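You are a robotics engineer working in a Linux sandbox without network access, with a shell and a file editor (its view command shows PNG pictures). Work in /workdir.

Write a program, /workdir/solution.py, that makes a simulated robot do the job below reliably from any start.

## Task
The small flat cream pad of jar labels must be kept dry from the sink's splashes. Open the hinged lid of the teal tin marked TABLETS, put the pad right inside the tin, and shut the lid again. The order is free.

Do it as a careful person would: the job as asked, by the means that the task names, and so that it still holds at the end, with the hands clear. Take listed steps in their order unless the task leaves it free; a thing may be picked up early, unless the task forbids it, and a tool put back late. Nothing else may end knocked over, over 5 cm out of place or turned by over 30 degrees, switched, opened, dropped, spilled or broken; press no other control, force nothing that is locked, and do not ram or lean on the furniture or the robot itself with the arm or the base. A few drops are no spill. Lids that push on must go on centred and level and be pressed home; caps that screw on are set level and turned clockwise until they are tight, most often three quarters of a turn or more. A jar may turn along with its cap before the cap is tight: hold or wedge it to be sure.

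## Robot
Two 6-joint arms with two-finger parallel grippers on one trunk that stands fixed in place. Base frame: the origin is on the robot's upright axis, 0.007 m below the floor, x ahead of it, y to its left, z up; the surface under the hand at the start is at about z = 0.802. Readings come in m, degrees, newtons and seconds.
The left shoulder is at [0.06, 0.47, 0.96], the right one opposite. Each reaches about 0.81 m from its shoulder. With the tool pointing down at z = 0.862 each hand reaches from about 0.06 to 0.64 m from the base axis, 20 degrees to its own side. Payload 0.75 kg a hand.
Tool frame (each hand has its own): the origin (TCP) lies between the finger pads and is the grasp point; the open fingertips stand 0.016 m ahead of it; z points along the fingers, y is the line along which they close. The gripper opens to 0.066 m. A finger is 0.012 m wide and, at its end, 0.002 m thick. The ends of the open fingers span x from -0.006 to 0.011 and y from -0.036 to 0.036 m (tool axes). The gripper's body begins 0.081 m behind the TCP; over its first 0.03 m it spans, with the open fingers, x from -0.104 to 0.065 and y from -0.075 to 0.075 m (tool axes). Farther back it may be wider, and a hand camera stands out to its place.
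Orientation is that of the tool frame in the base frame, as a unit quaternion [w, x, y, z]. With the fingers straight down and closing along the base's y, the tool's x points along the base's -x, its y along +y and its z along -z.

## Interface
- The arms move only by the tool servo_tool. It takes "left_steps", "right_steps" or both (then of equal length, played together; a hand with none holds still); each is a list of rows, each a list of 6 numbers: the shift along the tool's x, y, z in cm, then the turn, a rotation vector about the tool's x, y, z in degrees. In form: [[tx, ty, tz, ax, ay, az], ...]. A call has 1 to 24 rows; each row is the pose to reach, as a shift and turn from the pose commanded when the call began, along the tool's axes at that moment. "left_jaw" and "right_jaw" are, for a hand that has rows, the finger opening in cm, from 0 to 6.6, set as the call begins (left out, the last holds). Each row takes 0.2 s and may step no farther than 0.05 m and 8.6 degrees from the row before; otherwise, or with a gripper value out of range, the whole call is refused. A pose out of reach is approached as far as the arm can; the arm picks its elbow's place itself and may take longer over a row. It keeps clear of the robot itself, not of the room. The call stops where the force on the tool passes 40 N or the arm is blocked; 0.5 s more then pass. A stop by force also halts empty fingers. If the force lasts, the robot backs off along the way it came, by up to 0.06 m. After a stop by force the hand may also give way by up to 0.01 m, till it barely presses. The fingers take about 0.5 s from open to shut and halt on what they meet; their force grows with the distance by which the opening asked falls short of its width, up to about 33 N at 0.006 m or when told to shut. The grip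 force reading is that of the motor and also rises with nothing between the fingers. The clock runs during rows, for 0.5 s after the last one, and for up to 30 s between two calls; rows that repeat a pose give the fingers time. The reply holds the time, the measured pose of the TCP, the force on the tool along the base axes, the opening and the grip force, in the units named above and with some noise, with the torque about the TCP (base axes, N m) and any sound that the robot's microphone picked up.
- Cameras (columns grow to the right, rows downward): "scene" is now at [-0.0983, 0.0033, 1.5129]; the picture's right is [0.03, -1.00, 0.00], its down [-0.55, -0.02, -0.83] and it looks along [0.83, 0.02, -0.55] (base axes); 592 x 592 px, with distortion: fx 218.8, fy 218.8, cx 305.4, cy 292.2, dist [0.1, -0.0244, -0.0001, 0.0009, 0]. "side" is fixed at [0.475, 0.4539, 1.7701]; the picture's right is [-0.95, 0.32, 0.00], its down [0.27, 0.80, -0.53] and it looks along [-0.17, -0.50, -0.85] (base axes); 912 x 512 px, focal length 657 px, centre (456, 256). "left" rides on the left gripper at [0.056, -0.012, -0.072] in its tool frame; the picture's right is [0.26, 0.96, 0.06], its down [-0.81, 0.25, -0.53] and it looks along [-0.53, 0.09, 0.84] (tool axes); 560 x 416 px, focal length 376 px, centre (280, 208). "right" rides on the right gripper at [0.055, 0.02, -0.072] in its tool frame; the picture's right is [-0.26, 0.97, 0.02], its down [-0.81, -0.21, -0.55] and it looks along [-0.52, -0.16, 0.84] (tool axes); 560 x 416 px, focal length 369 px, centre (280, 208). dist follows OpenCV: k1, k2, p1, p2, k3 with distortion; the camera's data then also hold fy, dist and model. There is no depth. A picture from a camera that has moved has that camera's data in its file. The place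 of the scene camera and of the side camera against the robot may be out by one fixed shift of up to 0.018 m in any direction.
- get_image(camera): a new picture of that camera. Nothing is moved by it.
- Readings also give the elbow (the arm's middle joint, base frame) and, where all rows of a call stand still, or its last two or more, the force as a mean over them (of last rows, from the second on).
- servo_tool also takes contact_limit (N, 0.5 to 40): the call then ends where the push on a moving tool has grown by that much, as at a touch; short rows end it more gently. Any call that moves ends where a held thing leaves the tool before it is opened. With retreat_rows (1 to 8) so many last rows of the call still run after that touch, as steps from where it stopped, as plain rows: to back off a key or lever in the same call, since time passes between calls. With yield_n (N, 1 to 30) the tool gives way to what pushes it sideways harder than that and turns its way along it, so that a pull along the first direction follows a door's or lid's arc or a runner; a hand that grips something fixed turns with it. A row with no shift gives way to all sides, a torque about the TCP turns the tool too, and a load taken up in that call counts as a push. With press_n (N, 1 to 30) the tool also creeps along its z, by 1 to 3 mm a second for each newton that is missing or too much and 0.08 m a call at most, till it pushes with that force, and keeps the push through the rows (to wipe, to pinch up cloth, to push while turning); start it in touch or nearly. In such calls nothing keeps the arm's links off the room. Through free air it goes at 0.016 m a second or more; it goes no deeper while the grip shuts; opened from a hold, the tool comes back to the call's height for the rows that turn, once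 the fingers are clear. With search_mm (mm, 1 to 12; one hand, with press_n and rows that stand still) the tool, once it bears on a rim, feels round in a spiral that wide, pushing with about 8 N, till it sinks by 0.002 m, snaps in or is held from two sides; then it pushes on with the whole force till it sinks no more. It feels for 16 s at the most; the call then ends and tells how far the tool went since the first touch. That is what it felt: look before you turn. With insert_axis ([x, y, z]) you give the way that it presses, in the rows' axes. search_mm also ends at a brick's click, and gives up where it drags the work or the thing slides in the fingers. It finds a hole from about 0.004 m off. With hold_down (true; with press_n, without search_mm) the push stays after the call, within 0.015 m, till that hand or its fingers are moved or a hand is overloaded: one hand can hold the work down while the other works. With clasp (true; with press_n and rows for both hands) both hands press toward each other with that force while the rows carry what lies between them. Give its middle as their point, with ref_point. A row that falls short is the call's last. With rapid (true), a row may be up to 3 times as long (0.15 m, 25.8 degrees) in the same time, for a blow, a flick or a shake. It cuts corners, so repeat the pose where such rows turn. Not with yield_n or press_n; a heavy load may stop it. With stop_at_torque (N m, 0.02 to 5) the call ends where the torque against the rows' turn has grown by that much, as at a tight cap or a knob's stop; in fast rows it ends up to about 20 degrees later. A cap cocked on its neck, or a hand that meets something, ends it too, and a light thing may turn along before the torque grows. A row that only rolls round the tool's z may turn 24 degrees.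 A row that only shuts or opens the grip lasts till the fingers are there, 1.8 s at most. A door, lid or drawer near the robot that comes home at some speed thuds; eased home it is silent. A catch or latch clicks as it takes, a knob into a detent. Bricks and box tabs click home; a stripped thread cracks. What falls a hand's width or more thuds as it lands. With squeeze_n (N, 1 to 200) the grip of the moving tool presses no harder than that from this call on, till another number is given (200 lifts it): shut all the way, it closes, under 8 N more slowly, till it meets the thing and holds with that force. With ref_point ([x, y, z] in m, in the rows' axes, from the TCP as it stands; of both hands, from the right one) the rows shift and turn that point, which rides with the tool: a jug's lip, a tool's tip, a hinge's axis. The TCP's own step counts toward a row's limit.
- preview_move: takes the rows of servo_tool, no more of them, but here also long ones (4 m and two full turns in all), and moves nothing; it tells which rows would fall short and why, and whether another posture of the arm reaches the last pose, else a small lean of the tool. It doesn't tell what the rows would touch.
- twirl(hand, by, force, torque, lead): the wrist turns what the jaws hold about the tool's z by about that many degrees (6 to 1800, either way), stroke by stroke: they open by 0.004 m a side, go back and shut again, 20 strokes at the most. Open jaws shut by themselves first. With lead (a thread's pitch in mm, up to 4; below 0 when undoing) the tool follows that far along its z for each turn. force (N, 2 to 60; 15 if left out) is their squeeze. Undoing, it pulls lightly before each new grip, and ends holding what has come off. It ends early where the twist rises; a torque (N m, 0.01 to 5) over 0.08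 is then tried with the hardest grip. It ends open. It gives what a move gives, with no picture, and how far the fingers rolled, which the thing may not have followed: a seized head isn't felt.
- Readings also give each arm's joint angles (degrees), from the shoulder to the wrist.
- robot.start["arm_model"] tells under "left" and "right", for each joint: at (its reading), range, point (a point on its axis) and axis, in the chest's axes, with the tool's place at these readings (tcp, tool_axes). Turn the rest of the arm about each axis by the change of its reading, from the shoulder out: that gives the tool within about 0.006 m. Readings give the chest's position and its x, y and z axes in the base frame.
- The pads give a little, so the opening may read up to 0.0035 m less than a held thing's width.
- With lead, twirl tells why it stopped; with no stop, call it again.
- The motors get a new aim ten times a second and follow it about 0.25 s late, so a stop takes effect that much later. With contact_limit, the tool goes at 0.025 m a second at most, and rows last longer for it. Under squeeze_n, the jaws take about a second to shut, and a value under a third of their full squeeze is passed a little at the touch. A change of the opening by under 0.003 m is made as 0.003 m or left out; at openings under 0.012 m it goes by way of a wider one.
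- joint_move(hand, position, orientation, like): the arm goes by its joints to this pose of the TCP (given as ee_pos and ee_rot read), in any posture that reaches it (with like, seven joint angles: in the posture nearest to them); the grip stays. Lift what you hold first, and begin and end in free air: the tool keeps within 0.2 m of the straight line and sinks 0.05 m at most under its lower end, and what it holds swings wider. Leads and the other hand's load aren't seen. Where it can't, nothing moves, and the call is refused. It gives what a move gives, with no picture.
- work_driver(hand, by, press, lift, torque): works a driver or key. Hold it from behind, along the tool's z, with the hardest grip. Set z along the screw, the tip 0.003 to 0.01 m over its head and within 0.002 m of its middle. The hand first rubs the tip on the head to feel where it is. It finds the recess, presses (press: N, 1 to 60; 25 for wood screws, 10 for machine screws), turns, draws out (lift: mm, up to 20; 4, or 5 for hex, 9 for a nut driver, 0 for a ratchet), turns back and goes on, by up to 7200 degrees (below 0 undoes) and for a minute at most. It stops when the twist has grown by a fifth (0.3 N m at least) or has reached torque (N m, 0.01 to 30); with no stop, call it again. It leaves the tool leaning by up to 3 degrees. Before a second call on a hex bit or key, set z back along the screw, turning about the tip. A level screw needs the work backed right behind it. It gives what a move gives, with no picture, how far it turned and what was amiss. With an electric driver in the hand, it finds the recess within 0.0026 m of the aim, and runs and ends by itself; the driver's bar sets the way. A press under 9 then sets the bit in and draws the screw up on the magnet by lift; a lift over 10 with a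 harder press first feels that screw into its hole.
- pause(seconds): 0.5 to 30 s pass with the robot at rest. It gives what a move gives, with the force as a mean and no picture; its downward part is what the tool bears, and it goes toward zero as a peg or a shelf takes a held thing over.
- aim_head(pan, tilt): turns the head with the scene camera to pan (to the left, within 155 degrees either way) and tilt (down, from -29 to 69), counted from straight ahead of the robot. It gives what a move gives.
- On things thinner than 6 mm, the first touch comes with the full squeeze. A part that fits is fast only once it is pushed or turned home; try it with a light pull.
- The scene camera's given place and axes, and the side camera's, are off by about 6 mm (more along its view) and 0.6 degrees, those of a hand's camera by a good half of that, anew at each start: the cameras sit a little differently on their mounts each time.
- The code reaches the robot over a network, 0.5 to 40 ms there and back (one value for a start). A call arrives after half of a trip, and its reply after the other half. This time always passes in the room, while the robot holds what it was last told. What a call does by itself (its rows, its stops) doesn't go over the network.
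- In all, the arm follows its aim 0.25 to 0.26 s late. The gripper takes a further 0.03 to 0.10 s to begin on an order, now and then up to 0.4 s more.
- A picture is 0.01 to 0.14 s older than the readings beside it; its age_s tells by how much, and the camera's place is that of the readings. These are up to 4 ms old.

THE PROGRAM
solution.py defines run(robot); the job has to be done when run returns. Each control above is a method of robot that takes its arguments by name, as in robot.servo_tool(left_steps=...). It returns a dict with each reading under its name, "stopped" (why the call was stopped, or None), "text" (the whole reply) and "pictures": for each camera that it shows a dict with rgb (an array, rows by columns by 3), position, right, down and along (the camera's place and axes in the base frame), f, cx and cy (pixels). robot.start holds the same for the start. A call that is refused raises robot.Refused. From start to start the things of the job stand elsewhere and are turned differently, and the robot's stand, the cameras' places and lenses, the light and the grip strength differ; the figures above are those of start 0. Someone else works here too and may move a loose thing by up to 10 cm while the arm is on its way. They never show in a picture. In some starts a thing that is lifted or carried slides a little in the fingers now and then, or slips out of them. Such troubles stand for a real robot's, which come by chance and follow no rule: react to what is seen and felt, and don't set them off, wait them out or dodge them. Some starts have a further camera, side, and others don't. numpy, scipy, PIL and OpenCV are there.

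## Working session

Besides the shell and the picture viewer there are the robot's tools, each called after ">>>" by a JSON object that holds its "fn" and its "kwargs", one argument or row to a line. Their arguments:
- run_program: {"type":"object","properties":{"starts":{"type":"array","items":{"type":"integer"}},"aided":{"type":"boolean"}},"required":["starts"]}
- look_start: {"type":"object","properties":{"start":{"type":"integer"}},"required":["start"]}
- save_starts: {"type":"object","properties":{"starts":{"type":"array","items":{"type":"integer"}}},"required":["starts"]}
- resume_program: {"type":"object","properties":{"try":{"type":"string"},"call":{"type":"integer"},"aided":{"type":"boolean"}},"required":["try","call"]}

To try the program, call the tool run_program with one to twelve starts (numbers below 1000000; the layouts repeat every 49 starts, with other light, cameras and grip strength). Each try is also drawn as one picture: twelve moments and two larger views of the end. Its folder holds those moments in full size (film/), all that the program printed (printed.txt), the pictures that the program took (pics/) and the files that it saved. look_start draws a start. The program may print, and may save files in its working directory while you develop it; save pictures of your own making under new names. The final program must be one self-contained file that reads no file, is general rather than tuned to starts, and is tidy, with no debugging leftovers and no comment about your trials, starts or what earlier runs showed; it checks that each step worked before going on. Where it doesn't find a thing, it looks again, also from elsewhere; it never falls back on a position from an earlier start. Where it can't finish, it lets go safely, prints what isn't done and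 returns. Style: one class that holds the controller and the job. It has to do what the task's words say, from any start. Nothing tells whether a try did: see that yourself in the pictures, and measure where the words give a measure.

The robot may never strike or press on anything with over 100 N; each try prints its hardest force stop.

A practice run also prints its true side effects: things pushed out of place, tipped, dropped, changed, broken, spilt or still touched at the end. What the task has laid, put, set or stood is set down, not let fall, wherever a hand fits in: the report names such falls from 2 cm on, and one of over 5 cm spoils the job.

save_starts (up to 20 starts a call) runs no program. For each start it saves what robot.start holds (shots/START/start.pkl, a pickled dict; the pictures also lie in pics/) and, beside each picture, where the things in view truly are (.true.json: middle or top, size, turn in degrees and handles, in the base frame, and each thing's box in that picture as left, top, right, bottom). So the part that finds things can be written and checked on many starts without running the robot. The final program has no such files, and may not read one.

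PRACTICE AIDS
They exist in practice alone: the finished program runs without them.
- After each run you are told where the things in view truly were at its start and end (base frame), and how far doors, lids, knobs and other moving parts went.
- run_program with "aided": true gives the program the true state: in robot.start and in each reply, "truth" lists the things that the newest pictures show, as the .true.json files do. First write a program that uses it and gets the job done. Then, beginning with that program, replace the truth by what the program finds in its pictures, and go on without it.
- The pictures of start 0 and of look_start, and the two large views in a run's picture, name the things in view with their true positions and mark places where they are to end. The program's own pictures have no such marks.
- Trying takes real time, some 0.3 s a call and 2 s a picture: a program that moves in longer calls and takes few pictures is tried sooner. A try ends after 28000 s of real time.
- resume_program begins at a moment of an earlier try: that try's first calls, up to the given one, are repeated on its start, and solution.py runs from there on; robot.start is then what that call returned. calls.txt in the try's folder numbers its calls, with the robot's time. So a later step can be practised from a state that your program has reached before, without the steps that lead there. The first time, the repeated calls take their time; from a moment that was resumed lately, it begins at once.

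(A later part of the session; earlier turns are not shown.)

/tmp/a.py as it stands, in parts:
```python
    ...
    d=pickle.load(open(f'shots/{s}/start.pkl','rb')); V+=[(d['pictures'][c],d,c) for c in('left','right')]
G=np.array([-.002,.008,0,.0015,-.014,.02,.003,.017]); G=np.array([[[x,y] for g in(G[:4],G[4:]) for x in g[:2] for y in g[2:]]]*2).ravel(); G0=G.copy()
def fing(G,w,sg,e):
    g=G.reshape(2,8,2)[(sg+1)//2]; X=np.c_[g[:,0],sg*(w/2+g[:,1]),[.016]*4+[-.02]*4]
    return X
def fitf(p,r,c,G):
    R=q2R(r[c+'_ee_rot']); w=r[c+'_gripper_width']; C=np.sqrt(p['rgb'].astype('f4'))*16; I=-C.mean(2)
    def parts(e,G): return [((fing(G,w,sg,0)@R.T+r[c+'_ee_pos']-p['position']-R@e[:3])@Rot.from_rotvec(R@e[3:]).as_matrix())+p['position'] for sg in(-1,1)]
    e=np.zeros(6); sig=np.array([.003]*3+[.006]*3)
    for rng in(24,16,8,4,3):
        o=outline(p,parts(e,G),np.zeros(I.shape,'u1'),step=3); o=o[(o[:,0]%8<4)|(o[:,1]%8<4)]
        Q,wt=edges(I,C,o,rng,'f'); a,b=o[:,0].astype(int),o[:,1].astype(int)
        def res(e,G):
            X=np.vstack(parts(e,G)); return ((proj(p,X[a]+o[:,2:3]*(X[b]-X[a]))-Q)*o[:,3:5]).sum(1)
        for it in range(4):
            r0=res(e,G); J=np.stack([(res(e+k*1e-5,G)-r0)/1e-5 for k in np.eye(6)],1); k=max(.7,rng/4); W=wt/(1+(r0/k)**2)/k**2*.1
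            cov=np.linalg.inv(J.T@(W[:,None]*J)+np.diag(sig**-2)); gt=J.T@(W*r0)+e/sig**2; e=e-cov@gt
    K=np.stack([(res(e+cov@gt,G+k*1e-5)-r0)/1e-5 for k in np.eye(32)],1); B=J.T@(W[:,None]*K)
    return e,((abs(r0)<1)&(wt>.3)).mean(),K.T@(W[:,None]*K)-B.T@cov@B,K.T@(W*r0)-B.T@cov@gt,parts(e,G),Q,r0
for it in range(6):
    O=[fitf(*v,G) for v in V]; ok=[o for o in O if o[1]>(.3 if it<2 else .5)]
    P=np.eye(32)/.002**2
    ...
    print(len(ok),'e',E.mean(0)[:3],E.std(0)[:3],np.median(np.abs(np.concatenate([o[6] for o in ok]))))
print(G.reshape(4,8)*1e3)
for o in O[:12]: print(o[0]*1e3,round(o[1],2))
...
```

View /workdir/v/a.png

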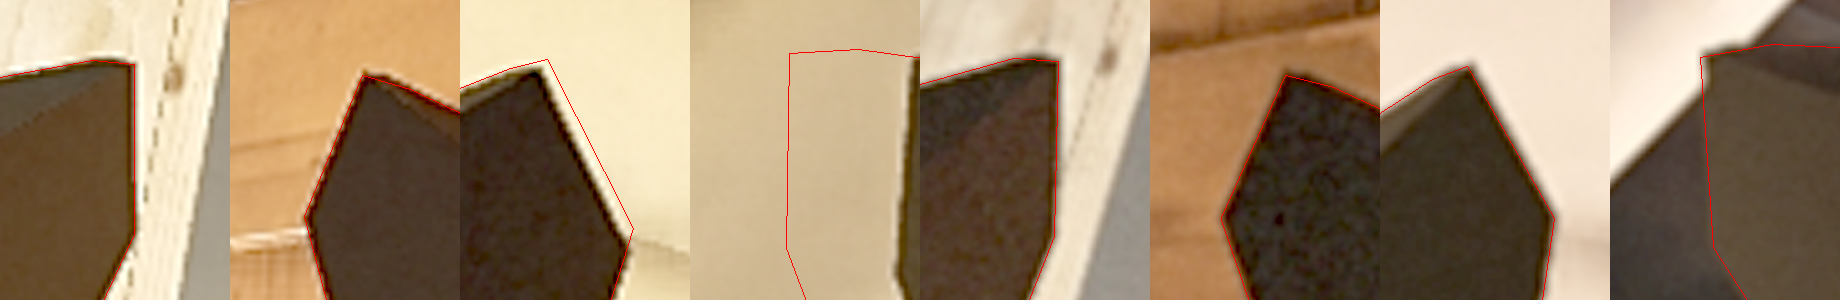

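```bash
cd /workdir; python3 - <<'E'
s=open('/tmp/a.py').read()
s=s.replace("G=np.array([[[x,y] for g in(G[:4],G[4:]) for x in g[:2] for y in g[2:]]]*2).ravel(); G0=G.copy()","G=np.array([-1.1,0,-1.5,1,8.7,0,8.5,1.5,-14,3.5,-12,17,19,2.8,16,17.5])/1e3; G0=G.copy()")
s=s.replace("G.reshape(2,8,2)[(sg+1)//2]","G.reshape(8,2)").replace("np.eye(32)","np.eye(16)").replace("(.3 if it<2 else .5)","(.5 if it<2 else .8)").replace("reshape(4,8)","reshape(2,8)").replace("(24,16,8,4,3)","(40,30,24,16,8,4,3)").replace("O[:12]","O[:6]")
open('/tmp/a.py','w').write(s)
E
python3 /tmp/a.py
```

```text
112 e [  0.19  -0.55   0.72] [  3.09   2.11   4.01] 0.21715355259582922
112 e [  0.03  -0.56   0.30] [  3.10   2.10   4.03] 0.14020220262601213
61 e [ -0.09  -0.85   1.03] [  3.41   2.35   4.43] 0.10797619242028568
62 e [  0.13  -0.81   0.33] [  3.44   2.33   4.43] 0.10854834249344752
62 e [  0.09  -0.81   0.33] [  3.44   2.33   4.43] 0.10848173330080799
62 e [  0.09  -0.81   0.33] [  3.44   2.33   4.43] 0.10825037742988075
[[ -1.60   0.40  -1.50   1.00   8.41   0.46   8.41   1.98]
 [-14.51   3.94 -12.00  17.00  18.49   2.70  15.54  17.84]]
[  2.67   0.44  -6.03  -0.14  -0.69  -4.64] 0.8
[  2.65   0.14  -5.95   0.80  -1.67  -5.71] 0.99
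[  3.04   0.10  -6.65   0.71  -0.82  -5.30] 0.7
[ -6.24  -4.24  10.25  -1.70   0.13  -1.57] 0.98
[ -6.39  -4.18  10.76  -1.80  -0.57   1.31] 0.93
[ -5.91  -4.24  10.56  -1.22  -0.57   1.84] 0.93
```

```bash
cd /workdir; ls; ls tools runs; cat tools/base.py
```

```text
pics
runs
shots
solution.py
start0
tools
v
runs:
004_start4
005_start13
005_start4
005_start40
005_start7
006_start1
006_start10
006_start3
006_start40
006_start8
007_start14
007_start27
007_start34

tools:
base.py
data.py
mont.py
summ.py
summ2.py
tile.py
truth.py
vis.py
import numpy as np, pickle, cv2, time
from scipy.spatial.transform import Rotation as Rot
np.set_printoptions(precision=4, suppress=True, linewidth=160)
def q2R(q): return Rot.from_quat([q[1],q[2],q[3],q[0]]).as_matrix()
def R2q(R):
    q=Rot.from_matrix(R).as_quat(); return [float(q[3]),float(q[0]),float(q[1]),float(q[2])]
def unit(v): v=np.asarray(v,float); return v/np.linalg.norm(v)
def toolR(az,tilt,roll=0):
    R=np.array([[-1,0,0],[0,1,0],[0,0,-1.]])
    return Rot.from_euler('z',az,degrees=True).as_matrix()@Rot.from_euler('y',-tilt,degrees=True).as_matrix()@R@Rot.from_euler('z',roll,degrees=True).as_matrix()
class X:
    def __init__(s,robot):
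        s.r=robot; s.last=robot.start; s.log=[robot.start]
        s.cmd={h:s.pose(h) for h in('left','right')}
        s.truth={}
        s.note(robot.start)
    def note(s,r):
        for t in (r.get('truth') or []):
            if isinstance(t,dict): s.truth[t['name']]=t
    def pose(s,h): return np.array(s.last[h+'_ee_pos']),q2R(s.last[h+'_ee_rot'])
    def call(s,name,**k):
        t=time.time()
        r=getattr(s.r,name)(**k)
        if 'left_ee_pos' in r: s.last=r
        s.note(r); r['_call']=(name,k); s.log.append(r); r['_dt']=time.time()-t
        return r
    def path(s,h,poses,jaw=None,hold=0,v=0.03,w=6,**k):
        p,R=s.cmd[h]; pts=[]
        for p1,R1 in poses:
            rv=Rot.from_matrix(R.T@R1).as_rotvec()
            n=max(1,int(np.ceil(max(np.linalg.norm(p1-p)/v,np.degrees(np.linalg.norm(rv))/w))))
            for i in range(1,n+1): pts.append((p+(p1-p)*i/n,R@Rot.from_rotvec(rv*i/n).as_matrix()))
            p,R=np.array(p1),R1
        pts+=[pts[-1]]*hold
        while pts:
            ch,pts=pts[:24],pts[24:]
            p0,R0=s.cmd[h]
            rows=[[float(x) for x in np.r_[R0.T@(p-p0)*100,Rot.from_matrix(R0.T@R).as_rotvec(degrees=True)]] for p,R in ch]
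            a={h+'_steps':rows}
            if jaw is not None: a[h+'_jaw']=jaw
            r=s.call('servo_tool',**a,**k)
            s.cmd[h]=ch[-1]
            if r['stopped']:
                print('STOP',r['stopped']); s.cmd[h]=s.pose(h); break
        p,R=s.pose(h)
        if getattr(s,'verbose',0): print(h,'at',p,'err mm',(p-poses[-1][0])*1000,'deg',Rot.from_matrix(R@poses[-1][1].T).as_rotvec(degrees=True),'F',r[h+'_force'],'w',r[h+'_gripper_width'],r[h+'_grasp_force'],'q',r[h+'_joint angles'])
        return r
    def go(s,h,p,R,**k): return s.path(h,[(np.array(p,float),R)],**k)
    def pic(s,c): return s.call('get_image',camera=c)
    def save(s): pickle.dump(s.log,open('log.pkl','wb'))
L1,L2,L3,OFF=0.30594,0.3,0.1998,np.radians(11.31)
def Rz(a): c,s=np.cos(a),np.sin(a); return np.array([[c,-s,0],[s,c,0],[0,0,1.]])
def Ry(a): c,s=np.cos(a),np.sin(a); return np.array([[c,0,s],[0,1.,0],[-s,0,c]])
def SH(h): return np.array([0.06,0.47 if h=='left' else -0.47,0.96])
def fk(h,q):
    A=Rz(q[0]); e=SH(h)+A@Ry(q[1]+OFF)[:,2]*L1; F=A@Ry(q[1]+q[2]); w=e+F[:,2]*L2
    R=F@Rz(q[3])@Ry(q[4])@Rz(q[5]); return w+R[:,2]*L3,R
def ik(h,p,R):
    w=p-R[:,2]*L3-SH(h); az=np.arctan2(w[1],w[0]); r=np.hypot(w[0],w[1]); d=np.linalg.norm(w)
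    if d>0.59: return None
    b=np.arctan2(r,w[2]); a1=b-np.arccos((L1*L1+d*d-L2*L2)/(2*L1*d)); a2=b+np.arccos((L2*L2+d*d-L1*L1)/(2*L2*d))
    M=(Rz(az)@Ry(a2)).T@R
    q=np.array([az,a1-OFF,a2-a1+OFF,np.arctan2(M[1,2],M[0,2]),np.arccos(np.clip(M[2,2],-1,1)),np.arctan2(M[2,1],-M[2,0])])
    return q if np.degrees(q[4])<124 and abs(np.degrees(q[5]))<172 and np.degrees(q[1])<69 else None
def jmove(x,h,p,R,**k):
    q0=ik(h,*x.cmd[h]); q1=ik(h,np.array(p,float),R)
    if q1 is None: print('unreach',h,p); return None
    n=int(np.ceil(np.degrees(np.abs(q1-q0)).max()/5))+1
    return x.path(h,[fk(h,q0+(q1-q0)*i/n) for i in range(1,n+1)],v=0.045,w=8,**k)
```

```bash
cd /workdir; cat tools/vis.py; cat tools/truth.py; cat tools/data.py; cat tools/tile.py; cat tools/summ2.py
```

```text
def rounded(x0,x1,y0,y1,r,z,n=4):
    P=[]
    for cx,cy,a0 in ((x1-r,y1-r,0),(x0+r,y1-r,90),(x0+r,y0+r,180),(x1-r,y0+r,270)):
        for a in np.radians(a0+np.linspace(0,90,n)): P.append([cx+r*np.cos(a),cy+r*np.sin(a),z])
    return np.array(P)
DIM=dict(bx0=-.055,bx1=.055,by=.075,br=.01,bb=0.002,lx0=.001,lx1=.114,ly=.076,lz0=0.,lz1=.005,lr=.0015,tx=.126,ty=.015,tz0=.001,tz1=.005)
def tin_parts(a,D=DIM):
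    b=D['bb']
    body=np.vstack([rounded(D['bx0']+b,D['bx1']-b,-D['by']+b,D['by']-b,D['br']-b,0),rounded(D['bx0'],D['bx1'],-D['by'],D['by'],D['br'],b),rounded(D['bx0'],D['bx1'],-D['by'],D['by'],D['br'],.05)])
    r=D['lr']; e=r*.6
    lid=np.vstack([rounded(D['lx0']+k,D['lx1']-k,-D['ly']+k,D['ly']-k,.002,z,2) for k,z in((e,D['lz0']),(0,D['lz0']+e),(0,D['lz1']-e),(e,D['lz1']))])
    tab=np.array([[x,y,z] for x in(.112,D['tx']) for y in(-D['ty'],D['ty']) for z in(D['tz0'],D['tz1'])])
    f=lambda X:X@Ry(-a).T+[-.057,0,.051]
    return [body,f(lid),f(tab)]
def pad_parts(a,D=None): return [np.array([[x,y,z] for x in(-.04,.04) for y in(-.0275,.0275) for z in(0,.006)])]
def finger(w,sg,m=0):
    return np.array([[0.003+sx*(hw+m),sg*(w/2+y),z] for z,hw,y0,y1 in((.016+m,.005,-m,.002+m),(-.04,.024,.004-m,.026+m),(-.066,.031,.006-m,.029+m)) for sx in(-1,1) for y in(y0,y1)])
def finger_mask(p,r,h,m=0.004):
    M=np.zeros(p['rgb'].shape[:2],'u1'); R=q2R(r[h+'_ee_rot'])
    for sg in(-1,1):
        X=finger(r[h+'_gripper_width'],sg,m)@R.T+r[h+'_ee_pos']
        cv2.fillConvexPoly(M,cv2.convexHull(proj(p,X).clip(-3000,3000).astype('i4')),1)
    return M
def teal(rgb):
    f=cv2.GaussianBlur(rgb.astype('f4'),(0,0),0.7); r,g,b=f[...,0],f[...,1],f[...,2]
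    return (0.6*g+0.4*b-r)/(0.6*g+0.4*b+r+25)
def samp(I,U):
    s=U.shape[:-1]; V=U.reshape(s[0],-1,2).astype('f4')
    return cv2.remap(I,V[...,0],V[...,1],cv2.INTER_LINEAR,borderMode=cv2.BORDER_REPLICATE).reshape(s+I.shape[2:])
def place(th,X): return X@(Rot.from_rotvec([th[5],th[6],0]).as_matrix()@Rz(th[3])).T+th[:3]
def outline(p,parts,mask,step=4,skip=()):
    U=[proj(p,X) for X in parts]; H=[cv2.convexHull(u.astype('f4'),returnPoints=False).ravel() for u in U]
    out=[]; off=np.cumsum([0]+[len(u) for u in U]); hh,ww=mask.shape
    for k,(u,h) in enumerate(zip(U,H)):
        if k in skip: continue
        dep=(parts[k]-p['position'])@p['along']
        for a,b in zip(h,np.roll(h,-1)):
            d=u[b]-u[a]; l=np.hypot(*d); n=min(int(l/step),200)
            if n<1: continue
            nr=np.array([d[1],-d[0]])/l
            for s in (np.arange(n)+.5)/n:
                q=u[a]+s*d
                if not(3<q[0]<ww-4 and 3<q[1]<hh-4) or mask[int(q[1]),int(q[0])]: continue
                if any(j!=k and cv2.pointPolygonTest(U[j][H[j]].astype('f4'),tuple(map(float,q+nr*2)),True)>-1.5 for j in range(len(U))): continue
                t=s*dep[a]/(s*dep[a]+(1-s)*dep[b])
                out.append((off[k]+a,off[k]+b,t,*nr,k,*q))
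    return np.array(out).reshape(-1,8)
def edges(I,C,o,rng,kind):
    n=o[:,3:5]; q=o[:,6:8]; s=np.arange(-rng-3,rng+3.01,.5); tg=n[:,::-1]*[1,-1]
    U=q[:,None,None]+s[None,:,None,None]*n[:,None,None]+np.array([-1,0,1])[None,None,:,None]*tg[:,None,None]
    c=samp(C,U).mean(2); v=samp(I,U).mean(2)
    g=np.linalg.norm(c[:,8:-4]-c[:,4:-8],axis=-1)
    d=v[:,:-12]-v[:,12:]
    sc=g*np.clip(d/.1,0,1) if kind=='tin' else g*np.clip(d/40,0,1)
    i=sc[:,1:-1].argmax(1)+1; j=np.arange(len(i)); a,b,e=g[j,i-1],g[j,i],g[j,i+1]
    sub=np.clip(.5*(a-e)/np.minimum(a-2*b+e,-1e-6),-1,1)
    return q+(s[6:-6][i]+.5*sub)[:,None]*n,np.clip(sc[j,i]/25,0,1)*(sc[j,i]>4)
def fit(p,th0,kind,mask,sig,rngs=(30,20,12,7,4,3,3),D=DIM):
    C=p['rgb'].astype('f4'); I=teal(p['rgb']) if kind=='tin' else C.mean(2)
    mk=tin_parts if kind=='tin' else pad_parts; th=np.array(th0,float)
    for rng in rngs:
        o=outline(p,[place(th,X) for X in mk(th[4],D)],mask,skip=(2,))
        if len(o)<10: return None
        Q,w=edges(I,C,o,rng,kind); a,b=o[:,0].astype(int),o[:,1].astype(int)
        def res(t,D=D):
            X=place(t,np.vstack(mk(t[4],D))); return ((proj(p,X[a]+o[:,2:3]*(X[b]-X[a]))-Q)*o[:,3:5]).sum(1)
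        for it in range(4):
            r=res(th); J=np.stack([(res(th+e*1e-5)-r)/1e-5 for e in np.eye(7)],1)
            k=max(.7,rng/4); W=w/(1+(r/k)**2)/k**2*.15
            A=J.T@(W[:,None]*J)+np.diag(1/sig**2)
            th=th-np.linalg.solve(A,J.T@(W*r)+(th-th0)/sig**2)
    return dict(th=th,cov=np.linalg.inv(A),o=o,Q=Q,w=w,r=res(th),res=res)
def draw(p,f,kind):
    im=p['rgb'][:,:,::-1].copy(); im=(255*(im/255.)**.7).astype('u1')
    for X in (tin_parts if kind=='tin' else pad_parts)(f['th'][4]):
        cv2.polylines(im,[cv2.convexHull((proj(p,place(f['th'],X))*16).astype('i4'))],True,(0,0,255),1,cv2.LINE_AA,4)
    for q,w,r in zip(f['Q'],f['w'],f['r']):
        if w>0: cv2.circle(im,tuple(q.round().astype(int)),1,(0,255,0) if abs(r)<1 else (255,0,255),-1)
    return im
import pickle,json,glob,os,numpy as np
def truth(s):
    th={}
    for f in glob.glob(f'/workdir/shots/{s}/pics/*.true.json'):
        for t in json.load(open(f))['things']: th[t['name']]=t
    return th
def tin_of(th):
    t=th['tablets tin'];l=th['tablets tin lid']
    return np.array([*t['centre'][:2],t['foot_top_z'][0],np.radians(t['yaw']-90),np.radians(l['now'])])
import glob
def views(pattern):
    for d in sorted(glob.glob(pattern)):
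        L=pickle.load(open(d+'/log.pkl','rb')); s=int(d.split('start')[-1].split('_')[0]); last=L[0]
        for i,r in enumerate(L):
            if 'left_ee_pos' in r: last=r
            if i:
              for c,p in r['pictures'].items():
                if c in('left','right'): yield s,i,c,p,last
def proj(p,X):
    W=np.asarray(X)-p['position']; z=W@p['along']
    return np.stack([p['cx']+p['f']*(W@p['right'])/z,p['cy']+p['f']*(W@p['down'])/z],-1)
def tile(ims,n,sc,out):
    ims=[cv2.resize(i,None,fx=sc,fy=sc,interpolation=cv2.INTER_AREA if sc<1 else cv2.INTER_CUBIC) for i in ims]
    while len(ims)%n: ims.append(ims[0]*0)
    cv2.imwrite(out,np.vstack([np.hstack(ims[i:i+n]) for i in range(0,len(ims),n)]))
import sys,cv2,numpy as np
out,n,sc,g=sys.argv[1],int(sys.argv[2]),float(sys.argv[3]),float(sys.argv[4])
ims=[]
for f in sys.argv[5:]:
    im=cv2.imread(f); im=(255*(im/255.)**g).astype(np.uint8)
    k=min(560*sc/im.shape[1],416*sc/im.shape[0])
    im=cv2.resize(im,None,fx=k,fy=k,interpolation=cv2.INTER_CUBIC if k>1 else cv2.INTER_AREA)
    c=np.zeros((int(416*sc)+1,int(560*sc)+1,3),np.uint8); c[:im.shape[0],:im.shape[1]]=im
    cv2.putText(c,f.split('/')[-1][:-4],(3,14),0,0.5,(0,255,255),1); ims.append(c)
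while len(ims)%n: ims.append(ims[0]*0)
cv2.imwrite(out,np.vstack([np.hstack(ims[i:i+n]) for i in range(0,len(ims),n)]))
import pickle,json,glob,os,sys
import numpy as np
for s in sorted(int(x) for x in os.listdir('shots')):
    d=pickle.load(open(f'shots/{s}/start.pkl','rb'))
    th={}
    for f in glob.glob(f'shots/{s}/pics/*.true.json'):
        for t in json.load(open(f))['things']:
            th[t['name']]=t
    t=th['tablets tin'];l=th['tablets tin lid'];p=th.get('pad of jar labels')
    h=np.array(l['handles'][0])-l['pivot']
    fr=[th[k]['handles'][0][:2] for k in th if 'fryer drawer' in k]
    print(s,'side' in d['pictures'],'tin',t['centre'],'front %4.0f'%np.degrees(np.arctan2(h[1],h[0])),'lid',l['now'],'pad',p and (p['centre'][:2],p['yaw']),fr, set(th)-{'tablets tin','tablets tin lid','pad of jar labels','left fryer dial','right fryer dial','left fryer drawer','right fryer drawer','washing-up bowl','dishwasher tablet','air fryer','tap spout'} or '')
```

```bash
cd /workdir; python3 tools/summ2.py; ls v | head -80; cat start0/pics/000_scene.true.json 2>/dev/null | head -50
```

```text
0 True tin [0.441, 0.045, 0.942] front   25 lid 12.1 pad ([0.339, 0.244], 99.0) [[0.502, 0.269], [0.513, 0.094]] 
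1 True tin [0.448, -0.071, 0.929] front   33 lid -0.0 pad ([0.53, 0.151], -88.0) [] 
2 True tin [0.373, 0.052, 0.937] front  -71 lid -0.0 pad ([0.382, 0.239], -98.0) [[0.474, 0.263], [0.487, 0.088]] 
3 True tin [0.468, -0.055, 0.934] front -108 lid 9.2 pad ([0.479, 0.232], 6.0) [] 
4 True tin [0.511, -0.038, 0.933] front  167 lid -0.0 pad ([0.471, 0.234], 108.0) [] 
5 True tin [0.49, -0.15, 0.944] front    0 lid 14.1 pad ([0.5, 0.191], -69.0) [] 
6 True tin [0.454, 0.043, 0.932] front   21 lid -0.0 pad ([0.489, 0.196], -87.0) [[0.543, 0.123]] 
7 True tin [0.43, -0.069, 0.933] front  -77 lid 10.7 pad ([0.422, 0.088], 11.0) [] 
8 True tin [0.516, -0.066, 0.94] front  -36 lid -0.0 pad ([0.524, 0.116], -106.0) [] 
9 True tin [0.473, -0.035, 0.935] front  100 lid -0.0 pad ([0.453, 0.09], -21.0) [[0.509, 0.228]] 
10 True tin [0.49, -0.016, 0.93] front   93 lid -0.0 pad ([0.391, 0.134], 28.0) [] 
11 True tin [0.447, -0.018, 0.925] front  169 lid -0.0 pad ([0.451, 0.171], -103.0) [[0.504, 0.242], [0.503, 0.067]] 
12 True tin [0.463, 0.053, 0.928] front   94 lid 0.0 pad ([0.395, 0.199], -67.0) [[0.568, 0.261], [0.57, 0.086]] 
13 True tin [0.416, -0.04, 0.932] front   82 lid -0.0 pad ([0.415, 0.239], 21.0) [] 
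14 True tin [0.476, 0.005, 0.931] front  -66 lid -0.0 pad ([0.562, 0.2], 171.0) [] 
15 True tin [0.366, -0.022, 0.932] front -172 lid 8.5 pad ([0.368, 0.159], 175.0) [[0.49, 0.045], [0.485, 0.22]] 
16 True tin [0.482, 0.064, 0.934] front  126 lid 0.0 pad ([0.484, 0.274], -179.0) [[0.567, 0.13], [0.557, 0.305]] 
17 True tin [0.419, -0.018, 0.925] front -169 lid 14.5 pad ([0.421, 0.242], 123.0) [[0.495, 0.204], [0.492, 0.029]] 
18 True tin [0.347, 0.005, 0.94] front    2 lid 13.9 pad ([0.354, 0.302], 91.0) [[0.46, 0.264], [0.477, 0.09]] 
19 True tin [0.491, 0.019, 0.928] front  161 lid 11.5 pad ([0.4, 0.183], -90.0) [[0.448, 0.238], [0.556, 0.101]] 
20 True tin [0.466, -0.044, 0.942] front -113 lid -0.0 pad ([0.551, 0.076], -39.0) [] 
21 True tin [0.385, -0.004, 0.942] front  133 lid 12.8 pad ([0.459, 0.118], 107.0) [[0.512, 0.19], [0.508, 0.015]] 
22 True tin [0.43, 0.066, 0.941] front  -82 lid -0.0 pad ([0.422, 0.223], -79.0) [[0.499, 0.162], [0.484, 0.336]] 
23 True tin [0.389, -0.003, 0.932] front   92 lid 10.5 pad ([0.385, 0.211], -15.0) [[0.516, 0.219], [0.516, 0.044]] 
24 True tin [0.43, 0.061, 0.929] front  153 lid -0.0 pad ([0.323, 0.265], 10.0) [[0.499, 0.318], [0.51, 0.144]] 
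25 True tin [0.396, 0.044, 0.929] front -138 lid -0.0 pad ([0.394, 0.271], 159.0) [[0.513, 0.28], [0.523, 0.105]] 
26 True tin [0.384, 0.06, 0.929] front  154 lid 0.0 pad ([0.354, 0.299], -131.0) [[0.486, 0.242], [0.486, 0.067]] 
27 True tin [0.528, -0.09, 0.943] front  -19 lid -0.0 pad ([0.497, 0.12], 154.0) [] 
28 True tin [0.488, -0.033, 0.939] front   71 lid -0.0 pad ([0.476, 0.164], 168.0) [] 
29 True tin [0.362, 0.067, 0.934] front  -83 lid -0.0 pad ([0.439, 0.32], -46.0) [[0.46, 0.298], [0.478, 0.124]] 
30 True tin [0.372, -0.086, 0.937] front    7 lid 8.2 pad ([0.416, 0.078], 52.0) [[0.493, -0.047]] 
31 True tin [0.431, 0.092, 0.926] front  109 lid -0.0 pad ([0.39, 0.334], -54.0) [[0.495, 0.323], [0.515, 0.149]] 
32 True tin [0.409, 0.03, 0.935] front  113 lid 14.7 pad ([0.408, 0.168], 147.0) [[0.526, 0.284], [0.547, 0.11]] 
33 True tin [0.431, 0.013, 0.927] front  166 lid 15.0 pad ([0.427, 0.175], 109.0) [] 
34 True tin [0.534, -0.007, 0.931] front -100 lid 0.0 pad ([0.449, 0.193], -72.0) [] 
35 True tin [0.469, 0.027, 0.94] front -150 lid 16.5 pad ([0.408, 0.257], 154.0) [[0.518, 0.29], [0.538, 0.116]] 
36 True tin [0.393, 0.034, 0.934] front  -90 lid 7.7 pad ([0.405, 0.268], -48.0) [[0.517, 0.216], [0.51, 0.041]] 
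37 True tin [0.394, -0.035, 0.942] front -178 lid -0.0 pad ([0.374, 0.172], 18.0) [[0.503, 0.223]] 
38 True tin [0.537, -0.029, 0.937] front  131 lid 14.2 pad ([0.433, 0.03], 55.0) [[0.435, 0.21]] 
39 True tin [0.448, -0.019, 0.926] front  173 lid 15.0 pad ([0.471, 0.137], -72.0) [] 
40 True tin [0.518, -0.073, 0.931] front -175 lid 11.9 pad ([0.448, 0.148], -22.0) [] 
41 True tin [0.448, -0.012, 0.93] front   78 lid 10.5 pad ([0.5, 0.103], 151.0) [] 
42 True tin [0.516, 0.046, 0.926] front -155 lid -0.0 pad ([0.54, 0.267], -117.0) [] 
43 True tin [0.414, -0.042, 0.926] front -137 lid 0.0 pad ([0.422, 0.123], -107.0) [[0.549, -0.001]] 
44 True tin [0.466, -0.004, 0.93] front -115 lid -0.0 pad ([0.415, 0.16], -62.0) [] 
45 True tin [0.477, -0.002, 0.943] front -152 lid 6.1 pad ([0.54, 0.207], 47.0) [] 
46 True tin [0.472, 0.049, 0.942] front   98 lid -0.0 pad ([0.436, 0.262], 170.0) [[0.51, 0.147], [0.498, 0.321]] 
47 True tin [0.451, -0.089, 0.928] front  -35 lid -0.0 pad ([0.423, 0.13], -8.0) [[0.53, 0.163], [0.529, -0.012]] 
48 True tin [0.384, 0.138, 0.933] front -162 lid -0.0 pad ([0.353, 0.354], -53.0) [[0.518, 0.336]] 
a.png
b.png
```

View /workdir/start0/pics/000_side.png

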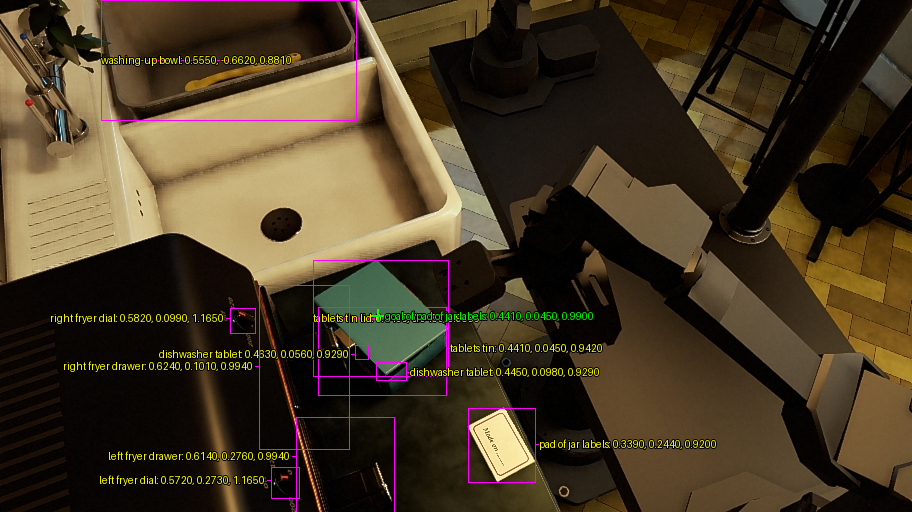

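View /workdir/start0/pics/000_scene.png

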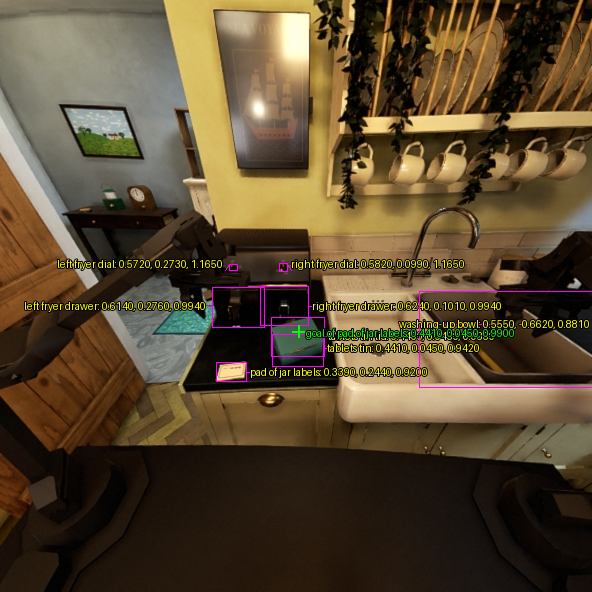

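```bash
cd /workdir; ls runs/007_start14/pics | head -40; cat runs/007_start14/calls.txt | head -30; ls runs/006_start1/pics | head -60; cat solution.py | sed -n 68,140p
```

```text
000_left.json
000_left.png
000_right.json
000_right.png
000_scene.json
000_scene.png
000_side.json
000_side.png
004_scene.json
004_scene.png
005_left.json
005_left.png
007_left.json
007_left.png
010_left.json
010_left.png
011_right.json
011_right.png
013_right.json
013_right.png
016_right.json
016_right.png
1 2.2 s servo_tool
2 3.3 s servo_tool
3 4.4 s aim_head
4 4.4 s get_image
5 4.4 s get_image
6 7.3 s servo_tool
7 7.3 s get_image
8 11.0 s servo_tool
9 11.0 s get_image
10 11.0 s get_image
11 13.9 s servo_tool
12 13.9 s get_image
13 17.7 s servo_tool
14 17.7 s get_image
15 20.3 s servo_tool
16 21.0 s servo_tool
17 21.7 s servo_tool
18 22.4 s servo_tool
19 23.1 s servo_tool
20 23.8 s servo_tool
21 24.8 s servo_tool
22 25.5 s servo_tool
23 26.2 s servo_tool
24 26.9 s servo_tool
25 27.6 s servo_tool
26 28.3 s servo_tool
27 29.0 s servo_tool
28 29.7 s servo_tool
29 30.4 s servo_tool
30 32.4 s servo_tool
000_left.json
000_left.png
000_right.json
000_right.png
000_scene.json
000_scene.png
000_side.json
000_side.png
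005_scene.json
005_scene.png
009_left.json
009_left.png
011_left.json
011_left.png
015_left.json
015_left.png
019_left.json
019_left.png
022_left.json
022_left.png
028_right.json
028_right.png
031_right.json
031_right.png
034_right.json
034_right.png
040_right.json
040_right.png
046_right.json
046_right.png
    n=int(np.ceil(np.degrees(np.abs(q1-q0)).max()/5))+1
    return x.path(h,[fk(h,q0+(q1-q0)*i/n) for i in range(1,n+1)],v=0.045,w=8,**k)
def run(robot):
    x=X(robot); rec=[]
    try:
        home={'left':([0.25,0.45,1.16],toolR(0,0,0)),'right':([0.25,-0.45,1.16],toolR(0,0,0))}
        for h in home:
            x.path(h,[(x.cmd[h][0]+[0,0,-0.0],x.cmd[h][1]),home[h]],v=0.045)
        x.call('aim_head',pan=5,tilt=45); x.pic('scene')
        for h,sg in (('left',1),('right',-1)):
            x.pic(h)
            for p,az,tilt in (([0.26,0.47*sg,1.2],20*sg,45),([0.28,0.35*sg,1.15],-40*sg,20)):
                jmove(x,h,p,toolR(az,tilt,0),hold=2); x.pic(h)
        for h,sg in (('left',1),('right',-1)):
          for p,tilt in (([0.36,0.02*sg,1.06],40),([0.3,0.25*sg,1.03],10)):
            jmove(x,h,p,toolR(-50*sg,tilt,30))
            q=ik(h,*x.cmd[h])
            for d in (1,2,2.5,2.5,2,1.5,1,0.5,0,-.5,-.7,0,1,2):
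                qc=q+np.radians(d)*np.array([1,-1,-1,1,1,1])
                r=x.path(h,[fk(h,qc)],v=0.045,w=8.4)
                rec.append((h,qc,ik(h,*x.pose(h)),r[h+'_force']))
          jmove(x,h,*home[h])
    finally: x.save(); pickle.dump(rec,open('rec.pkl','wb'))
```

```bash
cd /workdir; python3 tools/tile.py v/a.png 3 0.8 0.7 runs/007_start14/pics/{005_left,007_left,013_right}.png runs/006_start1/pics/{009_left,011_left,015_left,028_right,031_right,034_right}.png
```

```text
(no output)
```

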